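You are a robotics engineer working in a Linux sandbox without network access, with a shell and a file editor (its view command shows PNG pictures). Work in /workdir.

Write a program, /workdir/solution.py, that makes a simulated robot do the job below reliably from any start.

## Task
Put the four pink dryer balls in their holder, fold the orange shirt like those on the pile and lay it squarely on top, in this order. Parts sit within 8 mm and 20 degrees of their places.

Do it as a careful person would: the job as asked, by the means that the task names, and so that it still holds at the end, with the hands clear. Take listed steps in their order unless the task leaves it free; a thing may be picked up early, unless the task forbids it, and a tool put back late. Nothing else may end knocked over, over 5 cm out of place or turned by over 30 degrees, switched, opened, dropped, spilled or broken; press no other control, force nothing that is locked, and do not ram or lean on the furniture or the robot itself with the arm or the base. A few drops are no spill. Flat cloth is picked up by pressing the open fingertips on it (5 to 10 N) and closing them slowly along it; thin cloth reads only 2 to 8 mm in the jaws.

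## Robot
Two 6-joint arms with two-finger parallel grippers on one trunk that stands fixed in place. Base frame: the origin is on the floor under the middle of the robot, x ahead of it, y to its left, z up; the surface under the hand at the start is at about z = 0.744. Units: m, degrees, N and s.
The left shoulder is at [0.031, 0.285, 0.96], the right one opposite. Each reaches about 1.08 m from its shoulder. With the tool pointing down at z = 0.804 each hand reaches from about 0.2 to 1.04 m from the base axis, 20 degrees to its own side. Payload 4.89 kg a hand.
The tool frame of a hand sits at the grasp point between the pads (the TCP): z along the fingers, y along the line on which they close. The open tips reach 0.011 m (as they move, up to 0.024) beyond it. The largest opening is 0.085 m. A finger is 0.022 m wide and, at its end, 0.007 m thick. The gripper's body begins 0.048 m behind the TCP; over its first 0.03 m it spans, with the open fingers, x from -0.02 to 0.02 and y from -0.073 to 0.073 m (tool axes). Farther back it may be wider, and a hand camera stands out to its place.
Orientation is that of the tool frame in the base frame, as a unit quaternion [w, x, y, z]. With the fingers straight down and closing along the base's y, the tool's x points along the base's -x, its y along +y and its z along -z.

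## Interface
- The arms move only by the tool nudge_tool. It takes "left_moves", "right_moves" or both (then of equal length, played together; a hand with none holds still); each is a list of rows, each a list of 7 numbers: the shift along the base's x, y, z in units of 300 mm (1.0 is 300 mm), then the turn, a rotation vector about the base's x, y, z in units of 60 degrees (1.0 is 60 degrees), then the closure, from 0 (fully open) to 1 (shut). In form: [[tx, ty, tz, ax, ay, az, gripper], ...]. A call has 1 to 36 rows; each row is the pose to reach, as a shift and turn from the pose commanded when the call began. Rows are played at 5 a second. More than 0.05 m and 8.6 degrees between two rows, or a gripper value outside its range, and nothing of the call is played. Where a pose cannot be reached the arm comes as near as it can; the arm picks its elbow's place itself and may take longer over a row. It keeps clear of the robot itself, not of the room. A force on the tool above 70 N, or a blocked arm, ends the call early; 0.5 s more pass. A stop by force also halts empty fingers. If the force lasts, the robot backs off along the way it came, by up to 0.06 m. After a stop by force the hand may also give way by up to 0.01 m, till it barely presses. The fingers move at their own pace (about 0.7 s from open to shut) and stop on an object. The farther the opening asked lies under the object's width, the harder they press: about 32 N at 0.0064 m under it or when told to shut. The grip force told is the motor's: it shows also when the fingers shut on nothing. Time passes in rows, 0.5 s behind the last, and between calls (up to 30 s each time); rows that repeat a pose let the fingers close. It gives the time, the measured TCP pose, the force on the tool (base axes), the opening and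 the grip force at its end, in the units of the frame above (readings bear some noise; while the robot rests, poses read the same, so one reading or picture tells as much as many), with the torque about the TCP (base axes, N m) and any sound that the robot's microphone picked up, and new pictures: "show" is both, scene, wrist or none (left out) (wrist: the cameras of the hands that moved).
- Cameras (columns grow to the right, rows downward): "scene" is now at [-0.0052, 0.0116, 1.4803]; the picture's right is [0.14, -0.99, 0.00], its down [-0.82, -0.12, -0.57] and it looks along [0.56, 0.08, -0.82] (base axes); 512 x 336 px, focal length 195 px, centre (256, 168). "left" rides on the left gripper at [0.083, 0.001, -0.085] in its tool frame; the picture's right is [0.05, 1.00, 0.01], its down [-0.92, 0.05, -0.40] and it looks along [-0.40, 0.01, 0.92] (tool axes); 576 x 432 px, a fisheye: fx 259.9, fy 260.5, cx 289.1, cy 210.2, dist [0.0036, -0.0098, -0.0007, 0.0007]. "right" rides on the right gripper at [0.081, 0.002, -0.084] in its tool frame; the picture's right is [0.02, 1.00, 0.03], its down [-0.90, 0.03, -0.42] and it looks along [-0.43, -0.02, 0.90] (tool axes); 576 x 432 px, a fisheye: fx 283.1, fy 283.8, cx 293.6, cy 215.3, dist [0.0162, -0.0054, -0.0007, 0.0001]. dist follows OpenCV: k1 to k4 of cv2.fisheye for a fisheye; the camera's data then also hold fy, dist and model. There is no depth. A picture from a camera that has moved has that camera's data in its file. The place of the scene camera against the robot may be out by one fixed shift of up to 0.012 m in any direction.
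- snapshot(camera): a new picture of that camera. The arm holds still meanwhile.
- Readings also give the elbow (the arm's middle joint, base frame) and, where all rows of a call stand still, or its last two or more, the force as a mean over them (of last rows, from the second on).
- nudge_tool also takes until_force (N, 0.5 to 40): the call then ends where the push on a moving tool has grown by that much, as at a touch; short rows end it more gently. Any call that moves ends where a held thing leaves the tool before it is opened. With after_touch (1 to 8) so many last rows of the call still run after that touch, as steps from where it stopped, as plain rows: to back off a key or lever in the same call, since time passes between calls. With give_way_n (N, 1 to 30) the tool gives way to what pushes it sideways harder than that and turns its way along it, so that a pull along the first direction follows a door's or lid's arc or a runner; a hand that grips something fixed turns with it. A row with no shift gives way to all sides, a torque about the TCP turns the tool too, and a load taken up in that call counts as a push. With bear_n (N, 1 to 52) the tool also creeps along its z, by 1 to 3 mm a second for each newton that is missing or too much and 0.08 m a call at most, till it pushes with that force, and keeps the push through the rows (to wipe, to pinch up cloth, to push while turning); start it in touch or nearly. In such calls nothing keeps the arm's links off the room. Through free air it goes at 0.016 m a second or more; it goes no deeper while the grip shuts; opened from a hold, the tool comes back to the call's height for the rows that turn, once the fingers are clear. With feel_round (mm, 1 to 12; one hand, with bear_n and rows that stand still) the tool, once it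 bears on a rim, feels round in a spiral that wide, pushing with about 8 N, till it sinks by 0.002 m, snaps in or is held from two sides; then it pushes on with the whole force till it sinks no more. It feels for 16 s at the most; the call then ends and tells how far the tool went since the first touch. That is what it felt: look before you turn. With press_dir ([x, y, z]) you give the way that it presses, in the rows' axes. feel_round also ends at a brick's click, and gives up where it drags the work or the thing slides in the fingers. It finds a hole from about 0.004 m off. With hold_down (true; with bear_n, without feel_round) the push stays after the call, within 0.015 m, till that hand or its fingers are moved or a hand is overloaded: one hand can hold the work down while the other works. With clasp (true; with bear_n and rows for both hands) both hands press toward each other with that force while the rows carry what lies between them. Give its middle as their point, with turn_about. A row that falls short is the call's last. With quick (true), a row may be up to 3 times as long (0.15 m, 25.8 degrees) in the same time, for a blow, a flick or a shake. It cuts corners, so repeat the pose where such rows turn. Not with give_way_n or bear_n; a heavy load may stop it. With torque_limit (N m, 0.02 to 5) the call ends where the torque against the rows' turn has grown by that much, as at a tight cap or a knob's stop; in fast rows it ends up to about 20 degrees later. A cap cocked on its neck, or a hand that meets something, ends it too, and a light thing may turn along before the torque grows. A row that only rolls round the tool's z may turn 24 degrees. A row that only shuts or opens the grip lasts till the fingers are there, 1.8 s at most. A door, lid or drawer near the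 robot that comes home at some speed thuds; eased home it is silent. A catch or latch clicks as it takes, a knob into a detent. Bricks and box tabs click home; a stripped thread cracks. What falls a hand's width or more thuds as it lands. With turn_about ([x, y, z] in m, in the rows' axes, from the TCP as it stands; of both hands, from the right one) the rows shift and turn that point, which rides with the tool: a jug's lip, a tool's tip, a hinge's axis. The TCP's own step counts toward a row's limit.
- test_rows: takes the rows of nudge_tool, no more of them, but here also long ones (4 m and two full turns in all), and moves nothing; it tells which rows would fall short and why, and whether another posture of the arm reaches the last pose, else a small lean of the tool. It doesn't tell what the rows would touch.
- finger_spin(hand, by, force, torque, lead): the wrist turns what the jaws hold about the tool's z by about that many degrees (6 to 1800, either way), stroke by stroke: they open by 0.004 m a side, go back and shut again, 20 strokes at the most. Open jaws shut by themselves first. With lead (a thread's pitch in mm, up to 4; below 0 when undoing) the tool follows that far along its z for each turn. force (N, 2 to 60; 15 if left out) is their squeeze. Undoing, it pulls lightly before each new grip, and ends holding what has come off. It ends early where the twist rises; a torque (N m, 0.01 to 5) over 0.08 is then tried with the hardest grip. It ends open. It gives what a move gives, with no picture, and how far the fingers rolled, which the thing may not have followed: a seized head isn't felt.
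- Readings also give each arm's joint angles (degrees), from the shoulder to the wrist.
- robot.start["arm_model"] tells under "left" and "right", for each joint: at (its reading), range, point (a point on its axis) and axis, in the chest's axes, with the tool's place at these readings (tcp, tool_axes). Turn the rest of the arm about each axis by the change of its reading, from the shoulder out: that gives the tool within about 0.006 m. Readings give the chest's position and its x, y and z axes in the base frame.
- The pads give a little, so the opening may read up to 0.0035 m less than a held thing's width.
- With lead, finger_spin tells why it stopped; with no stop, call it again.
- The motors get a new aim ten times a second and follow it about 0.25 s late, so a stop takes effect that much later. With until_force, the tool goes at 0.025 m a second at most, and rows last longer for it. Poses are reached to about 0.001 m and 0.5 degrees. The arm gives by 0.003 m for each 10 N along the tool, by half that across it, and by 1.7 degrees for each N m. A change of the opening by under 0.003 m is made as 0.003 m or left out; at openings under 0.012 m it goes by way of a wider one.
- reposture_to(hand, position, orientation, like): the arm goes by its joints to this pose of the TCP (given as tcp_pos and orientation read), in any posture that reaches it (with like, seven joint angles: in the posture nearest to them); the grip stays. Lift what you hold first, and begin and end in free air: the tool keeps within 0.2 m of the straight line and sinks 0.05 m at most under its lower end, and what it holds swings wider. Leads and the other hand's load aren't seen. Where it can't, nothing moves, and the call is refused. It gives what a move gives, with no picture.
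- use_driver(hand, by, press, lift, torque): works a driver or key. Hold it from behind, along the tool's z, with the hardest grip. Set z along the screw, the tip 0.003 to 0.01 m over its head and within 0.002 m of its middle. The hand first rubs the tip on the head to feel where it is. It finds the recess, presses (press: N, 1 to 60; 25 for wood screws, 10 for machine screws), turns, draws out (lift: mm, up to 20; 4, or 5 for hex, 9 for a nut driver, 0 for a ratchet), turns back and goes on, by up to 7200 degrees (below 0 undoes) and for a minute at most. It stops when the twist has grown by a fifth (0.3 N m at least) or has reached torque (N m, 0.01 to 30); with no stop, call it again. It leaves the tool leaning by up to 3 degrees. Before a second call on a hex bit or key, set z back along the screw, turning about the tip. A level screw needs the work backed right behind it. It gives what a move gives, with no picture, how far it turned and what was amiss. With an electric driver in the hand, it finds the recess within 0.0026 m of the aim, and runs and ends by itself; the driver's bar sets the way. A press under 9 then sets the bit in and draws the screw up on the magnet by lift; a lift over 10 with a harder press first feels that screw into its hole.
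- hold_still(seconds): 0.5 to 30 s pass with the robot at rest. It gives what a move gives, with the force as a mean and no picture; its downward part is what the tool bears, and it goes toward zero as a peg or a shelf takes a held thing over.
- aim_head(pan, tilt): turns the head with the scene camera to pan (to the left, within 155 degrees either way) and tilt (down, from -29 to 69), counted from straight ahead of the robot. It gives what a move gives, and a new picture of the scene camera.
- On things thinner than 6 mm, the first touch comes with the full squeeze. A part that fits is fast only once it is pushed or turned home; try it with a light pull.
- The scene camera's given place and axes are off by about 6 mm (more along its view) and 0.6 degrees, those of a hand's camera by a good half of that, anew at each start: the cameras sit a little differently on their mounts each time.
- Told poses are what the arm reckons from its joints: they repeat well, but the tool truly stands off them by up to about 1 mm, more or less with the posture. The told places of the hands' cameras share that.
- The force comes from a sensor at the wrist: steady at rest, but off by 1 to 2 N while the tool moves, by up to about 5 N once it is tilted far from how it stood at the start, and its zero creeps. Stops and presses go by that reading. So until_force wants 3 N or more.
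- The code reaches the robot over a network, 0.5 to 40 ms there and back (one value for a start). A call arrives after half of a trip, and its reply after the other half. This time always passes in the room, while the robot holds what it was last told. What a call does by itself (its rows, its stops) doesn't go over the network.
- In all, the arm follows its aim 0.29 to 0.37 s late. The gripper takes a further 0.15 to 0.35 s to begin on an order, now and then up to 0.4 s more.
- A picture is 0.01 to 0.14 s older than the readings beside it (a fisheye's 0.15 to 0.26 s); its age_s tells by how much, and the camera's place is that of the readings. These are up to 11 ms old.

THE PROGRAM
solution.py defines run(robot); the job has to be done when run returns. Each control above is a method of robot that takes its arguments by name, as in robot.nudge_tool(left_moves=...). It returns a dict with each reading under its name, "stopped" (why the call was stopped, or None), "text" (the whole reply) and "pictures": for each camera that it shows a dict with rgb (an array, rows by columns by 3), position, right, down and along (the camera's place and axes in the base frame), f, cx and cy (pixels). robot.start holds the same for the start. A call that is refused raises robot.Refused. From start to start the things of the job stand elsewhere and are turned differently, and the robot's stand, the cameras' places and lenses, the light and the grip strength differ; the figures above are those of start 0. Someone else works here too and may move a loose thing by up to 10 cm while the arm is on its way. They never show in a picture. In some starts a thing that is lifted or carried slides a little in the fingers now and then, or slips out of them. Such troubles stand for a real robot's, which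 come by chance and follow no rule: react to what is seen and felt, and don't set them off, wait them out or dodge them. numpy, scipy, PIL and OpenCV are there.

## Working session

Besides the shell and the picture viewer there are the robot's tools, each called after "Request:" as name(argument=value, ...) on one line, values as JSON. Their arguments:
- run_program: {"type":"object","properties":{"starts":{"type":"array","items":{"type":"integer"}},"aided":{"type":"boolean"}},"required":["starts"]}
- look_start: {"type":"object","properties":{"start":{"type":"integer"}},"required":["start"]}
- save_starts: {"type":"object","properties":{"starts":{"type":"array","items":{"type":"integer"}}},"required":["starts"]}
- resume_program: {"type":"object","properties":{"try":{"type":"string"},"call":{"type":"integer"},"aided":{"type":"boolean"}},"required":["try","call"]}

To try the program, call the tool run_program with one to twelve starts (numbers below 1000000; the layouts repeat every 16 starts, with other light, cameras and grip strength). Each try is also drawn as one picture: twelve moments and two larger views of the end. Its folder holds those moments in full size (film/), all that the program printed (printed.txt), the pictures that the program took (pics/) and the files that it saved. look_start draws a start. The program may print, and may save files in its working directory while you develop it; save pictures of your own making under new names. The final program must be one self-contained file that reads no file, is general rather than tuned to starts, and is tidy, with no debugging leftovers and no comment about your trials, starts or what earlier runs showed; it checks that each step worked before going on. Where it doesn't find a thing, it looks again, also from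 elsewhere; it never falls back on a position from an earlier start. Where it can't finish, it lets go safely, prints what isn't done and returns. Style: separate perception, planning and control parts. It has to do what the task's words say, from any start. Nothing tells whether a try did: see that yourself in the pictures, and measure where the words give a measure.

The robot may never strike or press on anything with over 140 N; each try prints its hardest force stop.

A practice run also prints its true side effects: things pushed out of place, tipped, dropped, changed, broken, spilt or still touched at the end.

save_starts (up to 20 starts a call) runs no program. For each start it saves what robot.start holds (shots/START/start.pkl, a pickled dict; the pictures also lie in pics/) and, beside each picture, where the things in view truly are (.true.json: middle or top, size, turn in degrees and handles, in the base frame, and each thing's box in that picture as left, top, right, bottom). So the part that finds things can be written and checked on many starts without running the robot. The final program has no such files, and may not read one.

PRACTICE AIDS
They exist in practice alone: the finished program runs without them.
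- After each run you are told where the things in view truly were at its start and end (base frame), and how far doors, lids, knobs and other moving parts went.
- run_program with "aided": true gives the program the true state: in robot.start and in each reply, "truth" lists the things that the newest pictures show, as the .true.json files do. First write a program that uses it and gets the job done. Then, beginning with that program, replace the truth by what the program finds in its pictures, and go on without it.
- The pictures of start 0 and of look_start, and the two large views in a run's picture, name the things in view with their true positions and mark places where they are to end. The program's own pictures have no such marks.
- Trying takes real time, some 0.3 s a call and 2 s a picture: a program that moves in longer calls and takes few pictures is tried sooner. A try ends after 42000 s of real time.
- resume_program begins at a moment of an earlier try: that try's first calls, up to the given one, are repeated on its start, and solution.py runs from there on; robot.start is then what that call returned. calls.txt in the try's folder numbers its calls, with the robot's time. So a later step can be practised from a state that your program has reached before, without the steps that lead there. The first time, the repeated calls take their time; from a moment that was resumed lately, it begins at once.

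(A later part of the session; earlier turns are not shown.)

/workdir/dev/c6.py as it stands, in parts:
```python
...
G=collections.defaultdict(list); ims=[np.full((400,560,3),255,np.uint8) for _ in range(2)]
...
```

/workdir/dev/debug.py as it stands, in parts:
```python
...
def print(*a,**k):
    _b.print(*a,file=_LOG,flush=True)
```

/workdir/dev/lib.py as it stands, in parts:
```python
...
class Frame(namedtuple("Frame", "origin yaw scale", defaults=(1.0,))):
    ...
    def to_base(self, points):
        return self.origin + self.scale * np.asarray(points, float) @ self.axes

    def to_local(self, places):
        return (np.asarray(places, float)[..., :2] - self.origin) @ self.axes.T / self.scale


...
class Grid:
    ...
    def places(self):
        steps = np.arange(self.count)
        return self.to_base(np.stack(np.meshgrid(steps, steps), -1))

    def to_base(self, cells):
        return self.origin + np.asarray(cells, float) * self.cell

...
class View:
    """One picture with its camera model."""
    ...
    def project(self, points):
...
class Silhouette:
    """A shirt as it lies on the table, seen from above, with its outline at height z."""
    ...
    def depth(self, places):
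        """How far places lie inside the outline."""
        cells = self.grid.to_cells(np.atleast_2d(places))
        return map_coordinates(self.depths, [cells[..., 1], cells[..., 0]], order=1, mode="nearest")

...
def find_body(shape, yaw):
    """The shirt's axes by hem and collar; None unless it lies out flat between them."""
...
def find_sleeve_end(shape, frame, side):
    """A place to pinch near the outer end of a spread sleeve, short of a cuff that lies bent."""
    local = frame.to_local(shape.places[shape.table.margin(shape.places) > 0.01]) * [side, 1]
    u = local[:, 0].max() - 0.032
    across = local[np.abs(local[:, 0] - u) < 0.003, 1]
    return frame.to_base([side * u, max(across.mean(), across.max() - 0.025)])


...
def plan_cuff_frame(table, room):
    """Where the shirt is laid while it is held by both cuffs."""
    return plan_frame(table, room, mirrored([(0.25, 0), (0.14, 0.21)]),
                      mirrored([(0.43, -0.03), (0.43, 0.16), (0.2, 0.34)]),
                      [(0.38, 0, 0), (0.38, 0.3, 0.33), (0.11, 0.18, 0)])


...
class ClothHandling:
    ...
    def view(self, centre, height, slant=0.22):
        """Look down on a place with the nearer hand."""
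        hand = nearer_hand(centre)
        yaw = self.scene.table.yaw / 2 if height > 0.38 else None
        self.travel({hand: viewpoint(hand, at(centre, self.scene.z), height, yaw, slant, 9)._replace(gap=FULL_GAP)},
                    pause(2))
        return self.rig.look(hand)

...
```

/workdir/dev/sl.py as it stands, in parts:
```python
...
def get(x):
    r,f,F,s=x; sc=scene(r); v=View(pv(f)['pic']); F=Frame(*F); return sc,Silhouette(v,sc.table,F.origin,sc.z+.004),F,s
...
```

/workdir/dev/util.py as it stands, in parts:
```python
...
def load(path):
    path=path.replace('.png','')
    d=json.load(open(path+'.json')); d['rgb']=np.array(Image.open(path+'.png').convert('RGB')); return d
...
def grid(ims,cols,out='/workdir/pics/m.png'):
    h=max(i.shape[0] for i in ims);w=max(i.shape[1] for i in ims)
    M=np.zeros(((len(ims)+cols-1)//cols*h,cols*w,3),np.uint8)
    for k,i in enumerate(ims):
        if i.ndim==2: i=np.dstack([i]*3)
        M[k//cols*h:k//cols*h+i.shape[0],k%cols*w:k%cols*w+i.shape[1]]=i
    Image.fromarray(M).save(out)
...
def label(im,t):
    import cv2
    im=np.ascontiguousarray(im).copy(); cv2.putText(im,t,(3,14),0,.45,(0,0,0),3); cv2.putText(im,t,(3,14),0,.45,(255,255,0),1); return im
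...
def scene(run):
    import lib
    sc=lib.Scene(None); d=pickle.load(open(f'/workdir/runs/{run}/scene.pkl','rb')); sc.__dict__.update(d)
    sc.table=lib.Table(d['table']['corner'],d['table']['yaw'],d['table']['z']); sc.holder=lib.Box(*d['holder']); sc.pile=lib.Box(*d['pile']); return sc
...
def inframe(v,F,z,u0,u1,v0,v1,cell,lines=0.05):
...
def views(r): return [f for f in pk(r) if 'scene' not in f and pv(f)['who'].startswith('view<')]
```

```bash
cd /workdir/dev; python3 build.py; python3 lay.py | sed 's/np.float64//g'; cat t6.py fin.py ends.py t9.py t8.py sl.py necks.py; grep -h "side_grip" /workdir/runs/012*/log.txt | awk -F, '{print $NF}' | sort | uniq -c
```

```text
0 [ 0.49 -0.46] yaw -46 tab 4 l out=-56 abc=[0.903, 0.961, 1.01] r out=-24 abc=[0.342, 0.391, 0.433] holder [0.26 0.01]
1 [ 0.28 -0.74] yaw -66 tab -37 l out=-73 abc=[1.105, 1.164, 1.213] r out=-76 abc=[0.318, 0.378, 0.428] holder [0.41 0.16]
2 [ 0.63 -0.4 ] yaw -3 tab 8 l out=-47 abc=[0.912, 0.949, 0.982] r out=-12 abc=[0.51, 0.57, 0.62] holder [0.14 0.23]
3 [ 0.56 -0.22] yaw -63 tab 9 l out=-43 abc=[0.774, 0.831, 0.88] r out=7 abc=[0.471, 0.474, 0.482] holder [0.25 0.09]
4 [ 0.67 -0.38] yaw -56 tab 1 l out=-45 abc=[0.951, 1.01, 1.06] r out=-8 abc=[0.528, 0.558, 0.586] holder [0.29 0.11]
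5 [ 0.66 -0.36] yaw -15 tab -11 l out=-45 abc=[0.897, 0.946, 0.988] r out=-7 abc=[0.524, 0.582, 0.63] holder [-0.06  0.29]
6 [ 0.39 -0.33] yaw 16 tab -2 l out=-57 abc=[0.75, 0.757, 0.765] r out=-8 abc=[0.289, 0.348, 0.397] holder [0.   0.36]
7 [ 0.52 -0.34] yaw -57 tab 8 l out=-50 abc=[0.828, 0.888, 0.938] r out=-7 abc=[0.385, 0.408, 0.433] holder [0.21 0.05]
8 [ 0.49 -0.55] yaw 20 tab -7 l out=-59 abc=[0.989, 0.992, 0.997] r out=-34 abc=[0.445, 0.488, 0.526] holder [-0.07  0.34]
9 [ 0.62 -0.42] yaw 6 tab -10 l out=-49 abc=[0.926, 0.953, 0.978] r out=-14 abc=[0.509, 0.567, 0.616] holder [0.04 0.38]
10 [ 0.58 -0.39] yaw 27 tab 2 l out=-49 abc=[0.888, 0.892, 0.899] r out=-11 abc=[0.495, 0.546, 0.59] holder [-0.17  0.34]
11 [ 0.62 -0.42] yaw -10 tab -6 l out=-49 abc=[0.916, 0.958, 0.995] r out=-13 abc=[0.491, 0.551, 0.601] holder [-0.03  0.23]
12 [ 0.8  -0.32] yaw 83 tab 14 l out=-38 abc=[1.034, 0.995, 0.963] r out=-3 abc=[0.798, 0.809, 0.823] holder [-0.17  0.18]
13 [ 0.51 -0.5 ] yaw 33 tab -12 l out=-56 abc=[0.966, 0.956, 0.95] r out=-27 abc=[0.463, 0.501, 0.536] holder [-0.08  0.41]
14 [ 0.68 -0.33] yaw -44 tab -2 l out=-43 abc=[0.908, 0.968, 1.018] r out=-4 abc=[0.538, 0.575, 0.61] holder [0.24 0.22]
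15 [ 0.64 -0.08] yaw -44 tab 0 l out=-31 abc=[0.718, 0.777, 0.826] r out=19 abc=[0.599, 0.614, 0.631] holder [0.24 0.23]
0.075 [(20, 1.0), (30, 1.035), (40, 1.065), (50, 1.085), (60, 1.09), (70, 1.09)]
0.15 [(20, 0.99), (30, 1.03), (40, 1.06), (50, 1.085), (60, 1.095), (70, 1.1)]
0.25 [(20, 0.965), (30, 1.01), (40, 1.045), (50, 1.075), (60, 1.095), (70, 1.1)]
import time,cv2; from lay import *; import lib
_h=lib.holding_angles; log=[]
def H(*a):
    r=_h(*a); log.append('/'.join(f'{t},{d}' for t,d in r.values())); return r
lib.holding_angles=H
for s,sc in layouts().items():
    T=sc.table; G=plan_fold_frame(T,sc.room); t0=time.time(); log.clear()
    pk_=Box(G.to_base([0,.107]),np.array([.176,.176]),G.yaw); F=Frame(pk_.centre,G.yaw)
    gr={h:side_grip(h,(SIDE[h]*.054,.05),F,sc.z,sc.ground) for h in HANDS}
    c=plan_carry(gr,pk_,sc.z,sc.pile,sc.z+.072,sc.ground); txt=f'{s} strain {c.strain:.3f} '+' '.join(log)
    if c.strain>.008:
        for so in islice(stopovers(T,sc.room,sc.ground,pk_,sc.pile,'right'),12):
            log.clear(); c=plan_carry(gr,pk_,sc.z,so,sc.z,sc.ground)
            if c.strain<.008: txt+=f'\n    stop{so.centre.round(2)} {so.yaw:.0f} '+' '.join(log); log.clear(); txt+=f" | {plan_carry({'right':collar_grip('right',so,.04,sc.pile)},so,sc.z,sc.pile,sc.z+.072,sc.ground).strain:.3f} "+' '.join(log); break
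    print(txt,f't={time.time()-t0:.1f}')
"fin.py batch : true corners of the shirt and of the pile's top shirt in the pile's axes, mm"
import sys,os,glob; from util import *; from lib import *
for r in sorted(glob.glob(f'/workdir/runs/{sys.argv[1]}_*')):
    r=os.path.basename(r); sc=scene(r); fs=[f for f in views(r) if 'packet' in pv(f)['who']]
    if not fs: continue
    d=pv(fs[-1]); t=shirt(d); F=Frame(sc.pile.centre,sc.pile.yaw)
    if distance(t['centre'][:2],F.origin)>.1: continue
    p=max([t for t in truth(int(r.split('start')[1])%16) if 'folded' in t['name']],key=lambda t:t['centre'][2])
    o=lambda C:sorted((F.to_local(np.array(C))*1000).round().astype(int).tolist(),key=yaw_of)
    print(r[9:],o(t['corners']),'neck',o([t['neck']])[0],'pile',o(p['corners']))
"ends.py batch starts... : the last view over the pile, in the pile's axes, with the true pile drawn in"
import cv2,sys; from util import *; from lib import *
ims=[]
for s in sys.argv[2:]:
    r=f'{sys.argv[1]}_start{s}'; sc=scene(r); fs=[f for f in views(r) if 'packet' in pv(f)['who'] or 'pile' in pv(f)['who']]
    d=pv(fs[-1]); F=Frame(sc.pile.centre,sc.pile.yaw); t=shirt(d)
    im,px=inframe(View(d['pic']),F,sc.z+.088,-.135,.135,-.135,.135,.001,0)
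    cv2.polylines(im,[px(mirrored([(.5,-.5),(.5,.5)])*sc.pile.size[::-1])],True,(0,0,255),1)
    ims.append(label(im,s+(f" top {t['top_z']-sc.z-.071:.3f}" if t else '')))
grid(ims,4 if len(ims)<9 else 5 if len(ims)<11 else 6)
import cv2,sys; from util import *; from lib import *
ims=[]
for s in sys.argv[2:]:
    r=f'{sys.argv[1]}_start{s}'; sc=scene(r); fs=[f for f in views(r) if 'silhouette' in pv(f)['who'] or 'packet' in pv(f)['who']]
    pi=[i for i,f in enumerate(fs) if 'packet' in pv(f)['who']][0]; sp=[i for i,f in enumerate(fs[:pi]) if '_flat' in pv(f)['who']][-1]
    v=View(pv(fs[sp])['pic']); G=find_body(Silhouette(v,sc.table,v.pos[:2],sc.z+.004),-15)
    for f,z in ((fs[sp+1],.012),(fs[pi-1],.012),(fs[pi],.022)):
        d=pv(f); im,px=inframe(View(d['pic']),G,sc.z+z,-.115,.115,-.2,.21,.00145,0.04); t=shirt(d)
        ims.append(label(im,s+(f" top {t['top_z']-sc.z:.3f}" if t else '')))
grid(ims,9)
"t8.py run:call,call ... : flat views in the axes of the first, with the planned spreading paths"
import cv2,sys; from util import *; from lib import *
ims=[]
for a in sys.argv[2:]:
    r,cs=a.split(':'); r=r.replace('s','_start'); sc=scene(r); G=None
    for c in cs.split(','):
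        v=View(pv(pk(r,f'{int(c):03d}*')[0])['pic']); sh=Silhouette(v,sc.table,v.pos[:2],sc.z+.004); first=G is None
        B=find_body(sh,sc.table.yaw-10); G=G or B
        im,px=inframe(v,G,sc.z+.004,-.44,.44,-.3,.22,.0024,0.1)
        if first:
            for s in(1,-1):
                cuff=find_cuff(sh,G,s)[0]; P=[cuff]+[p[0] for p in spreading_path(G,s,cuff,sc.table)]
                cv2.polylines(im,[px(G._replace(scale=1).to_local(np.array(P)))],False,(0,160,0),1)
        ims.append(label(im,f'{a} {c} '+(f'{B.scale:.3f}' if B else 'none')))
grid(ims,int(sys.argv[1]))
import os,cv2,sys; from util import *; from lib import *
def samples(pre):
    out=[]
    for r in sorted(os.listdir('/workdir/runs')):
        if not r.startswith(pre) or not os.path.exists(f'/workdir/runs/{r}/scene.pkl'): continue
        sc=scene(r)
        for f in views(r):
            d=pv(f)
            if 'silhouette' not in d['who']: continue
            v=View(d['pic']); sh=Silhouette(v,sc.table,v.pos[:2],sc.z+.004); F=find_body(sh,sc.table.yaw-15)
            if F is None: continue
            for s in(1,-1):
                if F.to_local(find_cuff(sh,F,s)[0])[1]<-.15: out.append((r,f,tuple(F),s))
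    return out
def get(x):
    r,f,F,s=x; sc=scene(r); v=View(pv(f)['pic']); F=Frame(*F); return sc,Silhouette(v,sc.table,F.origin,sc.z+.004),F,s
def crop(x,tag):
    sc,sh,F,s=get(x); im,px=inframe(sh.view,F,sc.z+.008,*sorted((s*.07,s*.23)),-.21,.01,.0018,0)
    return label(im[:,::-1] if s<0 else im,tag)
if __name__=='__main__':
    S=samples(tuple(sys.argv[1:])); pickle.dump(S,open('sl.pkl','wb')); print(len(S))
    grid([crop(x,f'{i} {x[0][9:]}{"LR"[x[3]<0]}') for i,x in enumerate(S)],16)
import os,glob,sys,cv2; from util import *; from lib import *
def collect(prefixes):
    out=[]
    for r in sorted(os.listdir('/workdir/runs')):
        if not r.startswith(prefixes) or not os.path.exists(f'/workdir/runs/{r}/scene.pkl'): continue
        sc=scene(r)
        for f in pk(r):
            if 'scene' in f: continue
            d=pv(f); t=shirt(d)
            if not t or t.get('lies_open',0)<0.55: continue
            v=View(d['pic']); sh=Silhouette(v,sc.table,t['centre'],sc.z+.004)
            F=find_body(sh,sc.table.yaw)
            if F is None: continue
            c=np.array(t['own_corners'])[:,:2]; a=sum(c[i,0]*c[(i+1)%4,1]-c[i,1]*c[(i+1)%4,0] for i in range(4))
            out.append((r,f,tuple(F),sc.z,a,d['who']))
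    return out
if __name__=='__main__':
    out=collect(('005','006','007','011')); pickle.dump(out,open('necks.pkl','wb'))
    print([(o[0][2:].replace('_start','s'),os.path.basename(o[1])[1:4],'+' if o[4]>0 else '-') for o in out])
     18 -0.000)
      2 -10.000)
     14 0.000)
      4 10.000)
      2 20.000)
```

```bash
cd /workdir/dev; cat > sl2.py <<'E'
from sl import *
S=pickle.load(open('sl.pkl','rb'))
ids=[int(a) for a in sys.argv[1:]]
ims=[]
for i in ids:
    sc,sh,F,s=get(S[i]); im,px=inframe(sh.view,F,sc.z+.008,*sorted((s*.04,s*.26)),-.33,.04,.0013,0)
    g=im.astype(np.float32)[...,0]; g=np.clip((g/cv2.GaussianBlur(g,(0,0),14)-1)*420+150,0,255).astype(np.uint8)
    im=np.dstack([g,(g*.75+im[...,2]*.25).astype(np.uint8),(g*.4+im[...,2]*.6).astype(np.uint8)])
    ims.append(label(im[:,::-1] if s<0 else im,f'{i} {S[i][0][9:]}{"LR"[s<0]} {os.path.basename(S[i][1])[1:4]}'))
grid(ims,8)
E
python3 sl2.py 6 7 24 26 32 33 36 38  1 2 10 12 30 40 44 50  0 8 48 49 54 55 56 62
```

```text
/workdir/dev/sl2.py:7: RuntimeWarning: invalid value encountered in divide
  g=im.astype(np.float32)[...,0]; g=np.clip((g/cv2.GaussianBlur(g,(0,0),14)-1)*420+150,0,255).astype(np.uint8)
/workdir/dev/sl2.py:7: RuntimeWarning: invalid value encountered in cast
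  g=im.astype(np.float32)[...,0]; g=np.clip((g/cv2.GaussianBlur(g,(0,0),14)-1)*420+150,0,255).astype(np.uint8)
```

View /workdir/pics/m.png

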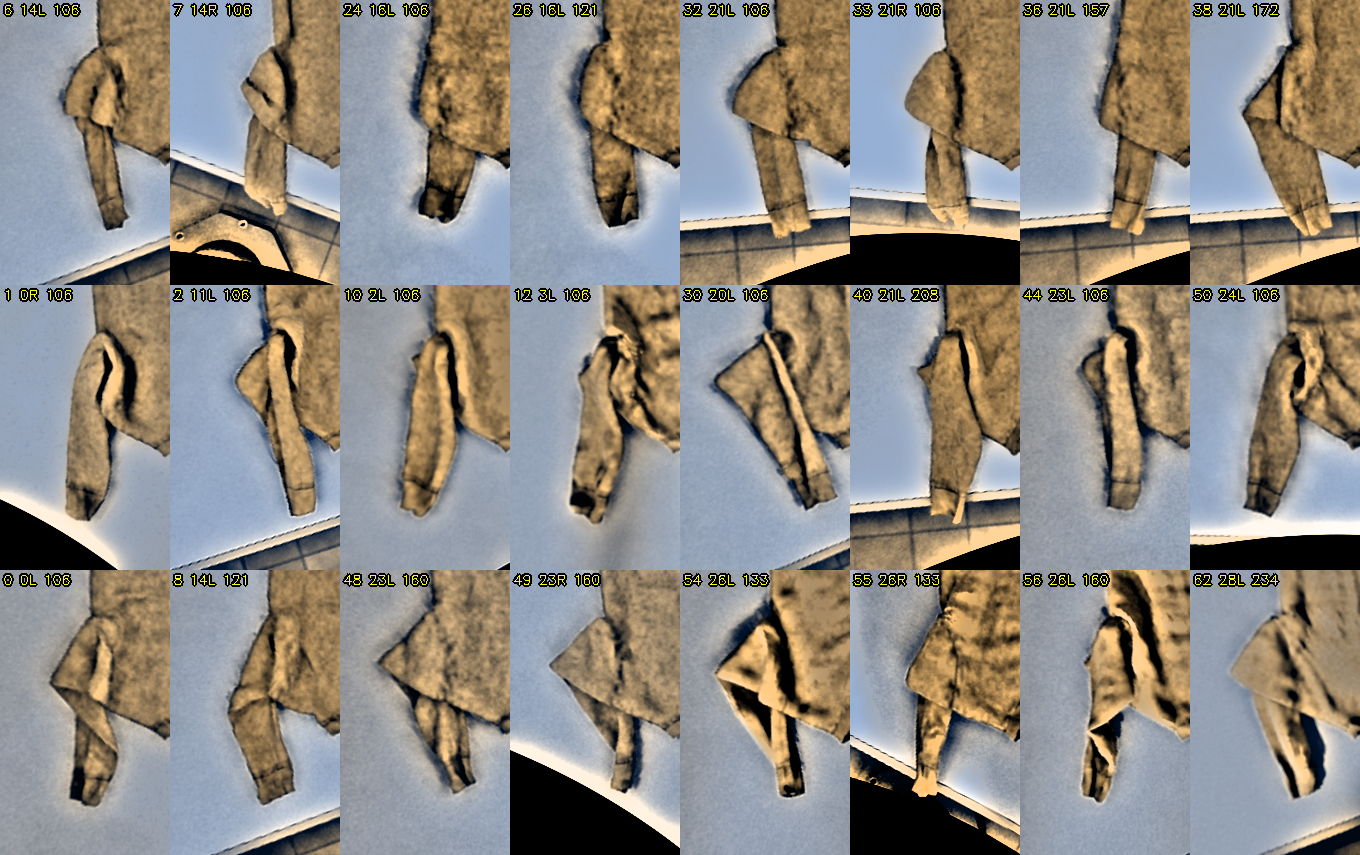

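```bash
cd /workdir/dev; cat > sl3.py <<'E'
from sl import *
S=pickle.load(open('sl.pkl','rb'))
def shading(view,places,z):
    light = np.log(view.rgb.astype(np.float32).sum(2) + 20)
    pixels = view.project(np.concatenate([places, np.full((*places.shape[:-1],1), z)],-1))
    return map_coordinates(light,[pixels[...,1],pixels[...,0]],order=1,mode='nearest')
def score(shape,frame,side):
    best=(-1,)
    vs=np.arange(-0.16,-0.085,0.001)
    for slope in np.arange(-0.2,0.9,0.1):
        us=np.arange(0.085,0.19,0.002)
        def lines(off): return frame.to_base(np.dstack(np.broadcast_arrays(side*us,vs[:,None]+off+slope*(us-.135))))
        on=(shape.depth(lines(-0.012))>0.004)&(shape.depth(lines(-0.035))>0.0)
        z=shape.table.z+.008
        L=[shading(shape.view,lines(o),z) for o in(0.005,0,-0.007)]
        resp=cv2.blur(0.75*L[0]+0.25*L[2]-L[1],(3,1))
        for v,r,m in zip(vs,resp,on):
            if m.sum()>=10: best=max(best,(np.percentile(r[m],25),round(v,3),round(slope,1)))
    return best
under=[0,6,7,8,*range(24,30),*range(32,40),48,49,54,55,56,62]
R=[]
for i,x in enumerate(S):
    sc,sh,F,s=get(x); R.append((score(sh,F,s),i))
print(' '.join(f"{i}{'U' if i in under else ''}:{b[0]:.3f}" for b,i in sorted(R)))
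E
time python3 sl3.py
```

```text
60:0.007 58:0.008 65:0.009 61:0.011 23:0.013 10:0.015 16:0.016 17:0.016 64:0.016 20:0.017 2:0.017 40:0.017 1:0.018 22:0.018 15:0.018 13:0.019 12:0.020 43:0.021 41:0.021 46:0.021 4:0.022 50:0.022 63:0.023 19:0.023 47:0.023 9:0.023 3:0.024 51:0.025 45:0.025 39U:0.025 30:0.026 42:0.027 44:0.027 59:0.027 21:0.029 11:0.029 35U:0.038 38U:0.040 5:0.042 8U:0.043 14:0.047 52:0.050 31:0.053 34U:0.062 53:0.088 37U:0.093 57:0.107 7U:0.112 33U:0.114 18:0.121 24U:0.125 0U:0.131 32U:0.131 62U:0.132 26U:0.150 49U:0.155 28U:0.172 29U:0.173 55U:0.189 27U:0.200 25U:0.251 54U:0.256 36U:0.259 48U:0.326 6U:0.327 56U:0.355
real	0m13.022s
user	0m12.770s
sys	0m0.476s
```

```bash
cd /workdir/dev; python3 t8.py 4 012s21:106,111 012s16:106,111 012s23:160,165 012s26:133,138 012s26:160,165 011s14:106,111 012s21:157,162 012s21:172,177 2>&1 | tail -3
```

```text
(no output)
```

View /workdir/pics/m.png

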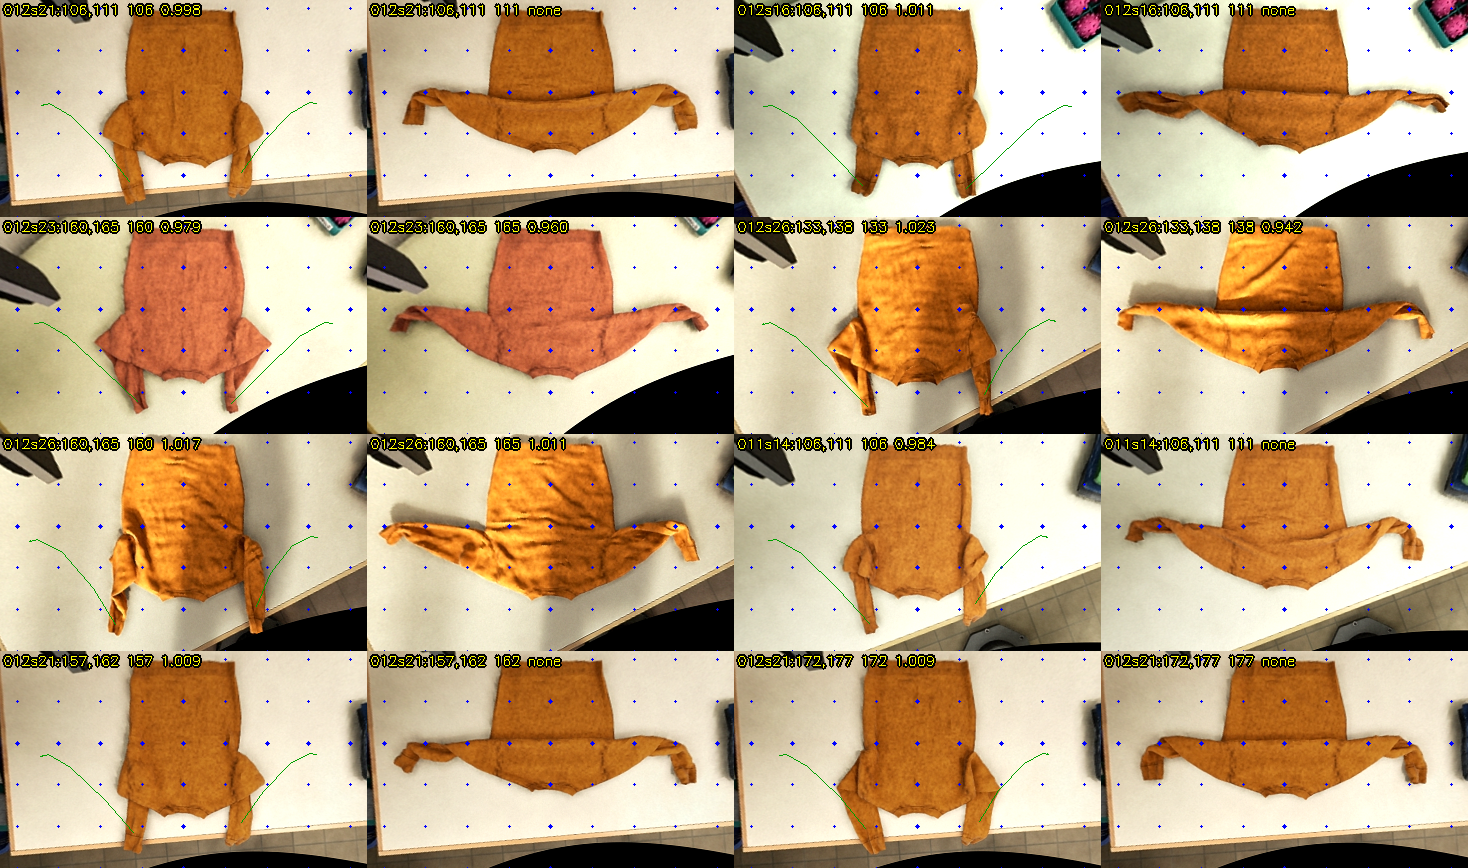

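```bash
cd /workdir/dev; python3 t9.py 012 16 17 20 22 23 24 26 28 29; cp /workdir/pics/m.png /workdir/pics/m2.png; python3 ends.py 012 17 20 22 23 24 26 27 29; python3 fin.py 012
```

```text
17 [[-76, -75], [74, -61], [40, 84], [-69, 60]] neck [-9, 68] pile [[-76, -90], [82, -88], [86, 85], [-98, 86]]
20 [[-87, -93], [84, -91], [88, 99], [-90, 87]] neck [-16, 46] pile [[-71, -87], [88, -86], [93, 87], [-91, 88]]
22 [[-86, -77], [86, -79], [73, 76], [-70, 93]] neck [-7, 68] pile [[-69, -88], [90, -85], [93, 88], [-91, 88]]
23 [[-83, -86], [80, -93], [90, 80], [-85, 84]] neck [-3, 62] pile [[-67, -89], [91, -87], [95, 86], [-89, 87]]
24 [[-87, -90], [88, -79], [77, 74], [-84, 86]] neck [-10, 64] pile [[-69, -93], [89, -89], [92, 84], [-93, 82]]
26 [[-87, -92], [96, -90], [74, 82], [-81, 82]] neck [25, 59] pile [[-70, -88], [89, -87], [93, 86], [-91, 87]]
27 [[-79, -73], [70, -84], [83, 83], [-82, 85]] neck [-1, 71] pile [[-63, -91], [95, -89], [100, 84], [-84, 85]]
29 [[-88, -85], [87, -84], [72, 83], [-80, 87]] neck [-9, 65] pile [[-68, -87], [90, -84], [93, 89], [-91, 89]]
```

View /workdir/pics/m2.png

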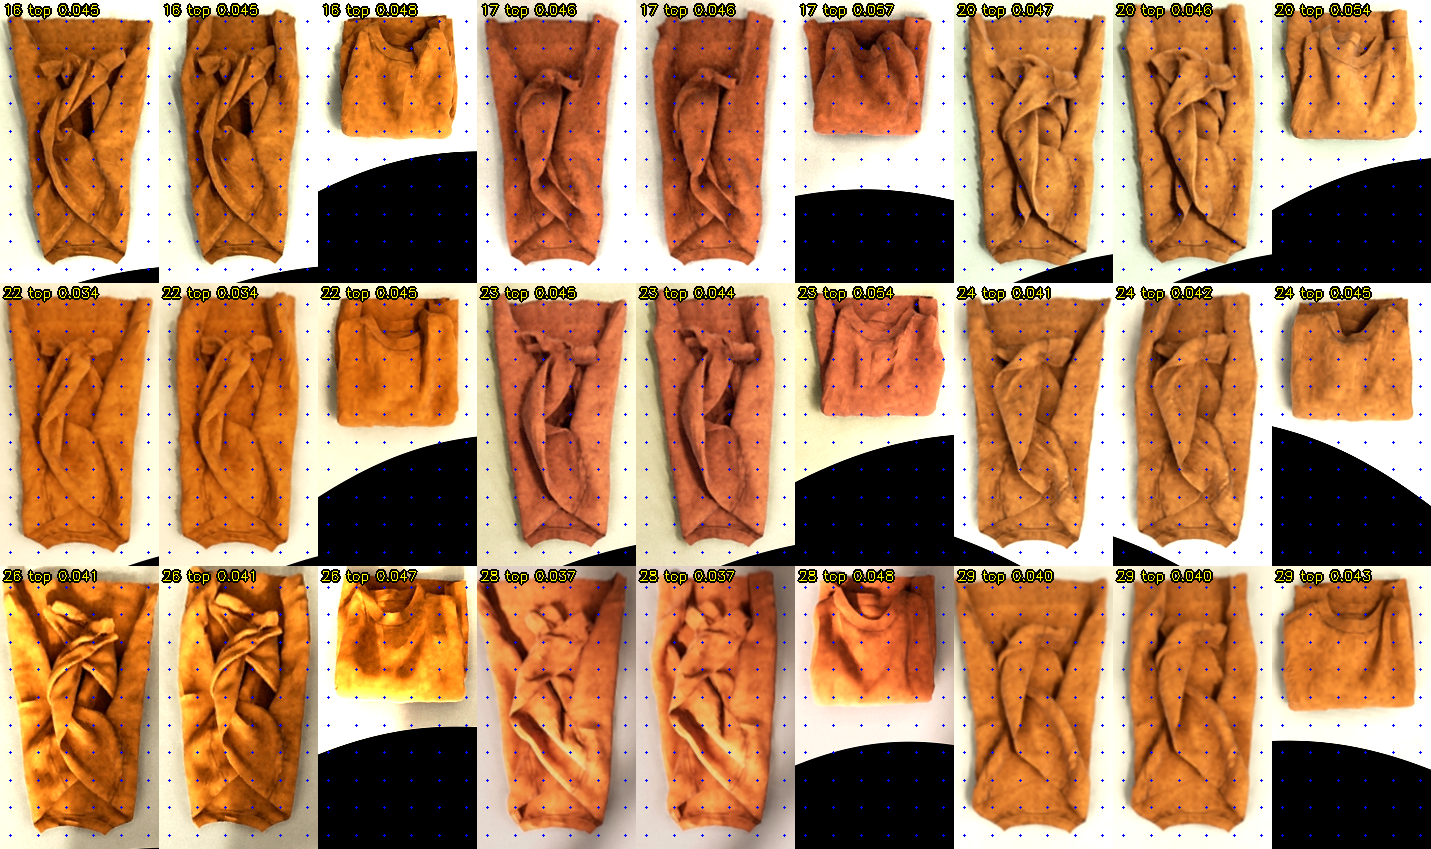

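View /workdir/pics/m.png

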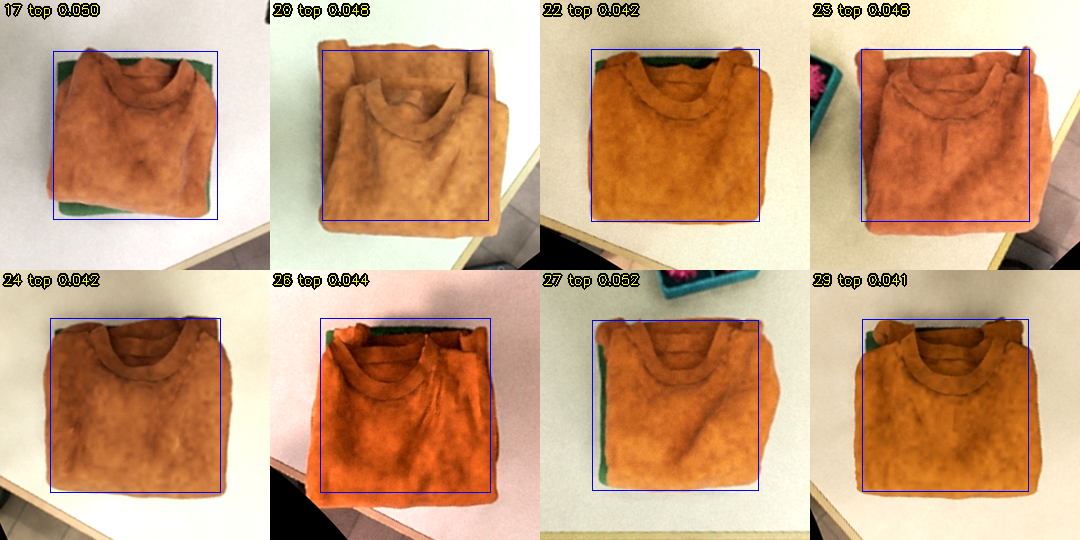

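```bash
cd /workdir/dev; cat > t14.py <<'E'
"t14.py batch starts : last flat view before folding, upper half"
import cv2,sys; from util import *; from lib import *
ims=[]
for s in sys.argv[2:]:
    r=f'{sys.argv[1]}_start{s}'; sc=scene(r); fs=[f for f in views(r) if 'silhouette' in pv(f)['who']]
    sp=[i for i,f in enumerate(fs[:-1]) if '_flat' in pv(f)['who'] and 'run' in pv(fs[i+1])['who']]
    if not sp: continue
    v=View(pv(fs[sp[0]])['pic']); sh=Silhouette(v,sc.table,v.pos[:2],sc.z+.004); G=find_body(sh,-15)
    im,px=inframe(v,G,sc.z+.004,-.42,.42,-.19,.05,.0012,0.1)
    for sd in(1,-1): cv2.circle(im,tuple(px(G._replace(scale=1).to_local(find_sleeve_end(sh,G,sd))).tolist()),4,(0,255,0),1)
    ims.append(label(im,s+f' {G.scale:.3f}'))
grid(ims,2)
E
python3 t14.py 012 16 17 20 22 23 24 28 29; cat exp/e8.py | head -60; tail -2 /workdir/runs/009_start8/log.txt /workdir/runs/010_start8/log.txt | cut -c1-200; grep -E "^\[" /workdir/runs/012_start22/log.txt | awk '{print $1,$2,$3,$5,$6}' | sed -n '50,200p' | sed 's/<run<fold_and_stack//; s/<run//' | paste - - - | cut -c1-220
```

```text
VG,PHI=0.05,45
def run(robot):
    try: _run(robot)
    except Stuck as e: print('STUCK',e)
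def _peek(rig,hand,target,yaw,dist=0.3,lean=45):
    rot=tool_axes(yaw,lean); view=rot@np.array([-.4,0,.92]); view=turn(at(left_of(heading(yaw)),0),12)@view
    return Pose(target-dist*view-rot@[0.082,0,-0.085],rot,FULL_GAP)
def _run(robot):
    robot=_Spy(robot); rig=Rig(robot); sc=_restore(rig,'007_start8'); U=Unfolding(rig,sc)
    def rows(P): return {h+'_moves':[[*((p.pos-rig.aim[h].pos)/.3).tolist(),*(turn_between(rig.aim[h].rot,p.rot)/60).tolist(),float(1-p.gap/FULL_GAP)] for p in ps] for h,ps in P.items()}
    for tilt in (10,30,48,62):
        for gap in (0,0.06):
            r=robot._r.test_rows(**rows({h:[tips_pose(np.array([.65,SIDE[h]*d,.9]),edge_axes(-90*SIDE[h],tilt,-SIDE[h]),gap) for d in np.arange(.15,0.005,-.01)] for h in HANDS})); print(tilt,gap,r if tilt==10 else r['text'][:330])
    print(robot._r.test_rows(left_moves=[[0,0,.1,0,0,0,0]]))
    h='right'; pile=Box(np.array([0.497,-0.55]),np.array([.17,.165]),22.8)
    def packet(c,z,yaw):
        rig.travel({h:viewpoint(h,at(c,z),0.29,slant=0.05)._replace(gap=FULL_GAP),'left':U.aside('left')},sc.z+.18,pause(2))
        S=Silhouette(rig.look(h),sc.table,c,z+0.014); B=S.rectangle(yaw); print('PACKET',B,box_distance(B,S.outline).max()); _shirt(robot); return S,B
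    S,B=packet(np.array([.79,.015]),sc.z,-6); F=Frame(B.centre,B.yaw); loc=F.to_local(S.places)
    band=loc[np.abs(loc[:,1]-VG)<.01,0]; us={'left':band.max(),'right':band.min()}; depth=0.038
    U.scoop({h:(F.to_base([us[h],VG]),F.yaw-90*SIDE[h],edge_axes(F.yaw-90*SIDE[h],48,-SIDE[h])) for h in HANDS},[0.078,0.06,0.042,0.024],depth)
    snap=lambda:[robot.snapshot(camera=c) for c in HANDS]
    snap(); g={h:rig.gap(h) for h in HANDS}
    def both(F,v,height,tilt,phi,out=0,gap=None):
        P={}
        for h in HANDS:
            rot=turn(at(-F.axes[0],0),phi)@edge_axes(F.yaw-90*SIDE[h],tilt if h=='left' else 10,-SIDE[h]); tip=at(F.to_base([us[h]+SIDE[h]*(out-depth),v]),sc.z+height)
            P[h]=lower_tip_pose(tip,leaned(h,tip,rot).rot,gap or g[h])._replace(gap=gap or 0.0)
        return P
    T=Frame(np.array([.55,-.15]),-30); mid=lambda s:Frame(F.origin+s*(T.origin-F.origin),F.yaw+s*(T.yaw-F.yaw))
    rig.move(Leg(both(F,VG-0.02,0.07,55,PHI/2),SLOW),Leg(both(F,VG-0.08,0.16,60,PHI),SLOW),Leg(both(F,VG-0.1,0.25,60,PHI),SLOW)); snap()
    rig.move(*[Leg(both(mid(s),VG-0.1-0.04*s,0.25,60,PHI)) for s in (1-np.cos(np.linspace(0,np.pi,26)[1:]))/2],Leg(both(T,VG-0.14,0.142,60,PHI),SLOW)); snap()
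    rig.move(Leg(both(T,VG-0.04,0.067,60,PHI/2),0.08),Leg(both(T,VG,0.006,60,0),0.08)); snap()
    rig.move(Leg(both(T,VG,0.006,60,0,0,0.04),0.03),pause(1),Leg(both(T,VG,0.03,60,0,0.045,0.04),0.06)); snap()
    S,B=packet(T.origin,sc.z,T.yaw); F=Frame(B.centre,B.yaw); T=Frame(pile.centre,pile.yaw); side=1; depth=0.05
    U.scoop({h:(edge_middle(B,1),B.yaw+180,edge_axes(B.yaw+180,48,side))},[0.085,0.065,0.045,0.024],depth)
    robot.snapshot(camera=h); g=rig.gap(h); vg=B.size[0]/2-depth
    def one(F,v,height,tilt,gap=None): return lower_tip_pose(at(F.to_base([0,v]),sc.z+height),edge_axes(F.yaw+180,tilt,side),gap or g)._replace(gap=gap or 0.0)
    rig.move(Leg({h:one(F,vg-.02,.07,45)},SLOW),Leg({h:one(F,vg-.09,.14,10)},SLOW),Leg({h:one(F,vg-.1,.24,0)},SLOW)); robot.snapshot(camera=h)
    rig.move(Leg({h:one(T,-.09,.24,0),'left':_peek(rig,'left',at(T.origin,sc.z+.1),outward_yaw('left',T.origin)-10,0.4,35)},0.15,eased=True),Leg({h:one(T,-.09,.2,0)},SLOW)); snap()
    rig.move(Leg({h:one(T,vg-.035,.14,45)},0.08),Leg({h:one(T,vg,.08,64)},0.08)); snap()
    rig.move(Leg({h:one(T,vg,.08,64,.04)},0.03),pause(1),Leg({h:one(T,vg+.07,.085,64,.04)},0.06)); snap()
    packet(pile.centre,sc.z+PILE_HEIGHT,pile.yaw)
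    rig.move(Leg({'left':_peek(rig,'left',at(T.origin,sc.z+.1),outward_yaw('left',T.origin)-10,0.36,35),'right':Pose(rig.aim['right'].pos+[0,-.15,0])},BRISK),pause(2)); robot.snapshot(camera='left')
[74] view<look_at_pile<fold_and_stack rows=7q t=86.1 real=88	[76] view<_find_shirt rows=6q t=88.5 real=90	[78] _grab_heap<_take_body_with<_take_body rows=13q t=92.0 real=93
[80] _grab_heap<_take_body_with<_take_body rows=7 t=95.9 real=142	[81] _hang<_take_body rows=12q t=99.3 real=224	[82] put_down<_take_body rows=3 t=100.5 real=247
[83] put_down<_take_body rows=14q t=103.9 real=314	[84] put_down<_take_body rows=8 t=106.5 real=347	[85] view<_find_shirt<_take_body rows=10q t=109.2 real=349
[87] view<_find_shirt<_take_body rows=9q t=111.7 real=352	[89] _grab_heap<_take_body_with<_take_body rows=10q t=114.4 real=354	[91] _grab_heap<_take_body_with<_take_body rows=7 t=121.7 real=531
[92] face<_take_cuffs<_lay_by_cuffs rows=aim_head t=122.8 real=566	[93] _hang<_take_cuffs<_lay_by_cuffs rows=11q t=125.7 real=632	[95] _take_lowest_point<_take_cuffs<_lay_by_cuffs rows=15q t=129.3 real=713
[96] release<_take_lowest_point<_take_cuffs rows=4 t=130.7 real=735	[97] _take_lowest_point<_take_cuffs<_lay_by_cuffs rows=6q t=132.7 real=737	[99] pinch<_take_lowest_point<_take_cuffs rows=15q t=137.4 real=772
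[100] _hang<_take_cuffs<_lay_by_cuffs rows=14q t=140.8 real=832	[102] _take_lowest_point<_take_cuffs<_lay_by_cuffs rows=11q t=143.7 real=875	[103] _take_lowest_point<_take_cuffs<_lay_by_cuffs rows=8q t=146.0 real=907
[105] pinch<_take_lowest_point<_take_cuffs rows=16q t=150.5 real=973	[106] _lay_by_cuffs rows=9q t=153.4 real=1032	[107] _lay_by_cuffs rows=17 t=156.9 real=1102
[108] _lay_by_cuffs rows=15 t=160.6 real=1178	[109] release<_lay_by_cuffs rows=4 t=162.0 real=1200	[110] view<silhouette<_lay_by_cuffs rows=9q t=164.4 real=1202
[112] pinch<_lay_by_hem rows=19q t=174.7 real=1333	[113] _lay_by_hem rows=21q t=179.5 real=1401	[114] _lay_by_hem rows=21 t=184.3 real=1471
[115] release<_lay_by_hem rows=6 t=191.7 real=1571	[116] view<silhouette<_flat_shirt rows=12q t=194.7 real=1573	[118] pinch<_spread_sleeves rows=19q t=209.4 real=1763
[119] _spread_sleeves rows=13 t=212.6 real=1827	[120] release<_spread_sleeves rows=6 t=215.2 real=1859	[121] view<silhouette<_flat_shirt rows=9q t=217.7 real=1861
[123] view rows=7q t=219.8 real=1863	[125] pinch<_fold_side rows=14q t=229.2 real=1995	[126] _fold_side rows=33 t=236.4 real=2120
[127] release<_fold_side rows=4 t=237.8 real=2134	[128] pinch<_fold_side rows=15q t=243.1 real=2192	[129] _fold_side rows=36 t=250.9 real=2344
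[130] release<_fold_side rows=4 t=252.3 real=2363	[131] view<silhouette rows=7q t=254.3 real=2364	[133] pinch<_fold_hem_corner rows=12q t=262.8 real=2463
[134] _fold_hem_corner rows=5 t=264.4 real=2488	[135] release<_fold_hem_corner rows=4 t=266.4 real=2512	[136] pinch<_fold_hem_corner rows=12q t=270.4 real=2551
[137] _fold_hem_corner rows=5 t=272.1 real=2578	[138] release<_fold_hem_corner rows=4 t=273.9 real=2601	[139] view<silhouette rows=6q t=275.7 real=2602
[141] scoop<_fold_in_half rows=16q t=279.6 real=2610	[142] scoop<_fold_in_half rows=2 t=281.2 real=2624	[143] scoop<_fold_in_half rows=2 t=287.0 real=2703
[144] scoop<_fold_in_half rows=1 t=292.6 real=2791	[145] _fold_in_half rows=30 t=299.2 real=2901	[146] _fold_in_half rows=4 t=301.1 real=2926
[147] view<packet rows=15q t=304.7 real=2928	[149] view<look_at_pile rows=10q t=307.4 real=2930	[151] scoop<_carry rows=13q t=311.5 real=2939
[152] scoop<_carry rows=2 t=313.1 real=2958	[153] scoop<_carry rows=2 t=314.8 real=2982	[154] scoop<_carry rows=2 t=320.6 real=3116
[155] scoop<_carry rows=1 t=326.2 real=3345	[156] _carry rows=17 t=330.4 real=3503	[157] _carry rows=36 t=338.3 real=3702
[158] _carry rows=3 t=339.5 real=3725	[159] _carry rows=34 t=346.9 real=3881	[160] _carry rows=10 t=349.5 real=3909
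[161] view<packet<_square_up rows=12q t=352.5 real=3911	[163] _empty_cells<run rows=7q t=354.8 real=3913	tail: option used in invalid context -- 2
```

View /workdir/pics/m.png

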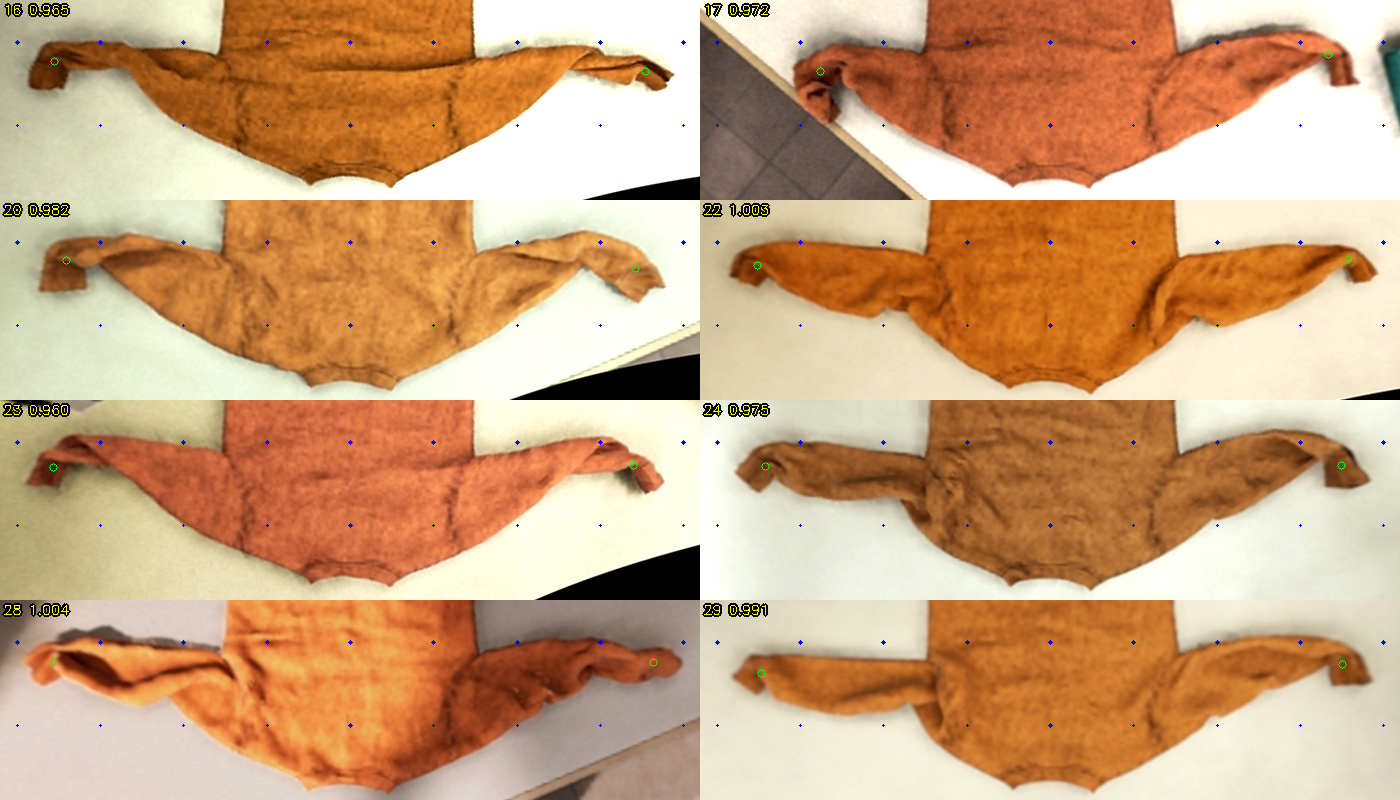

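```bash
cd /workdir/dev; cat > t15.py <<'E'
"t15.py batch : views after the cuff lay"
import cv2,sys,os; from util import *; from lib import *
ims=[]
for r in sorted(glob.glob(f'/workdir/runs/{sys.argv[1]}_*')):
    r=os.path.basename(r); sc=scene(r)
    for f in [f for f in views(r) if '_lay_by_cuffs' in pv(f)['who']][:int(sys.argv[2])]:
        v=View(pv(f)['pic']); G=plan_cuff_frame(sc.table,sc.room)
        im,px=inframe(v,G,sc.z+.004,-.43,.43,-.13,.3,.0026,0.1)
        ims.append(label(im,r[9:]+' '+os.path.basename(f)[1:4]))
grid(ims,4)
E
python3 t15.py 012 2
```

```text
(no output)
```

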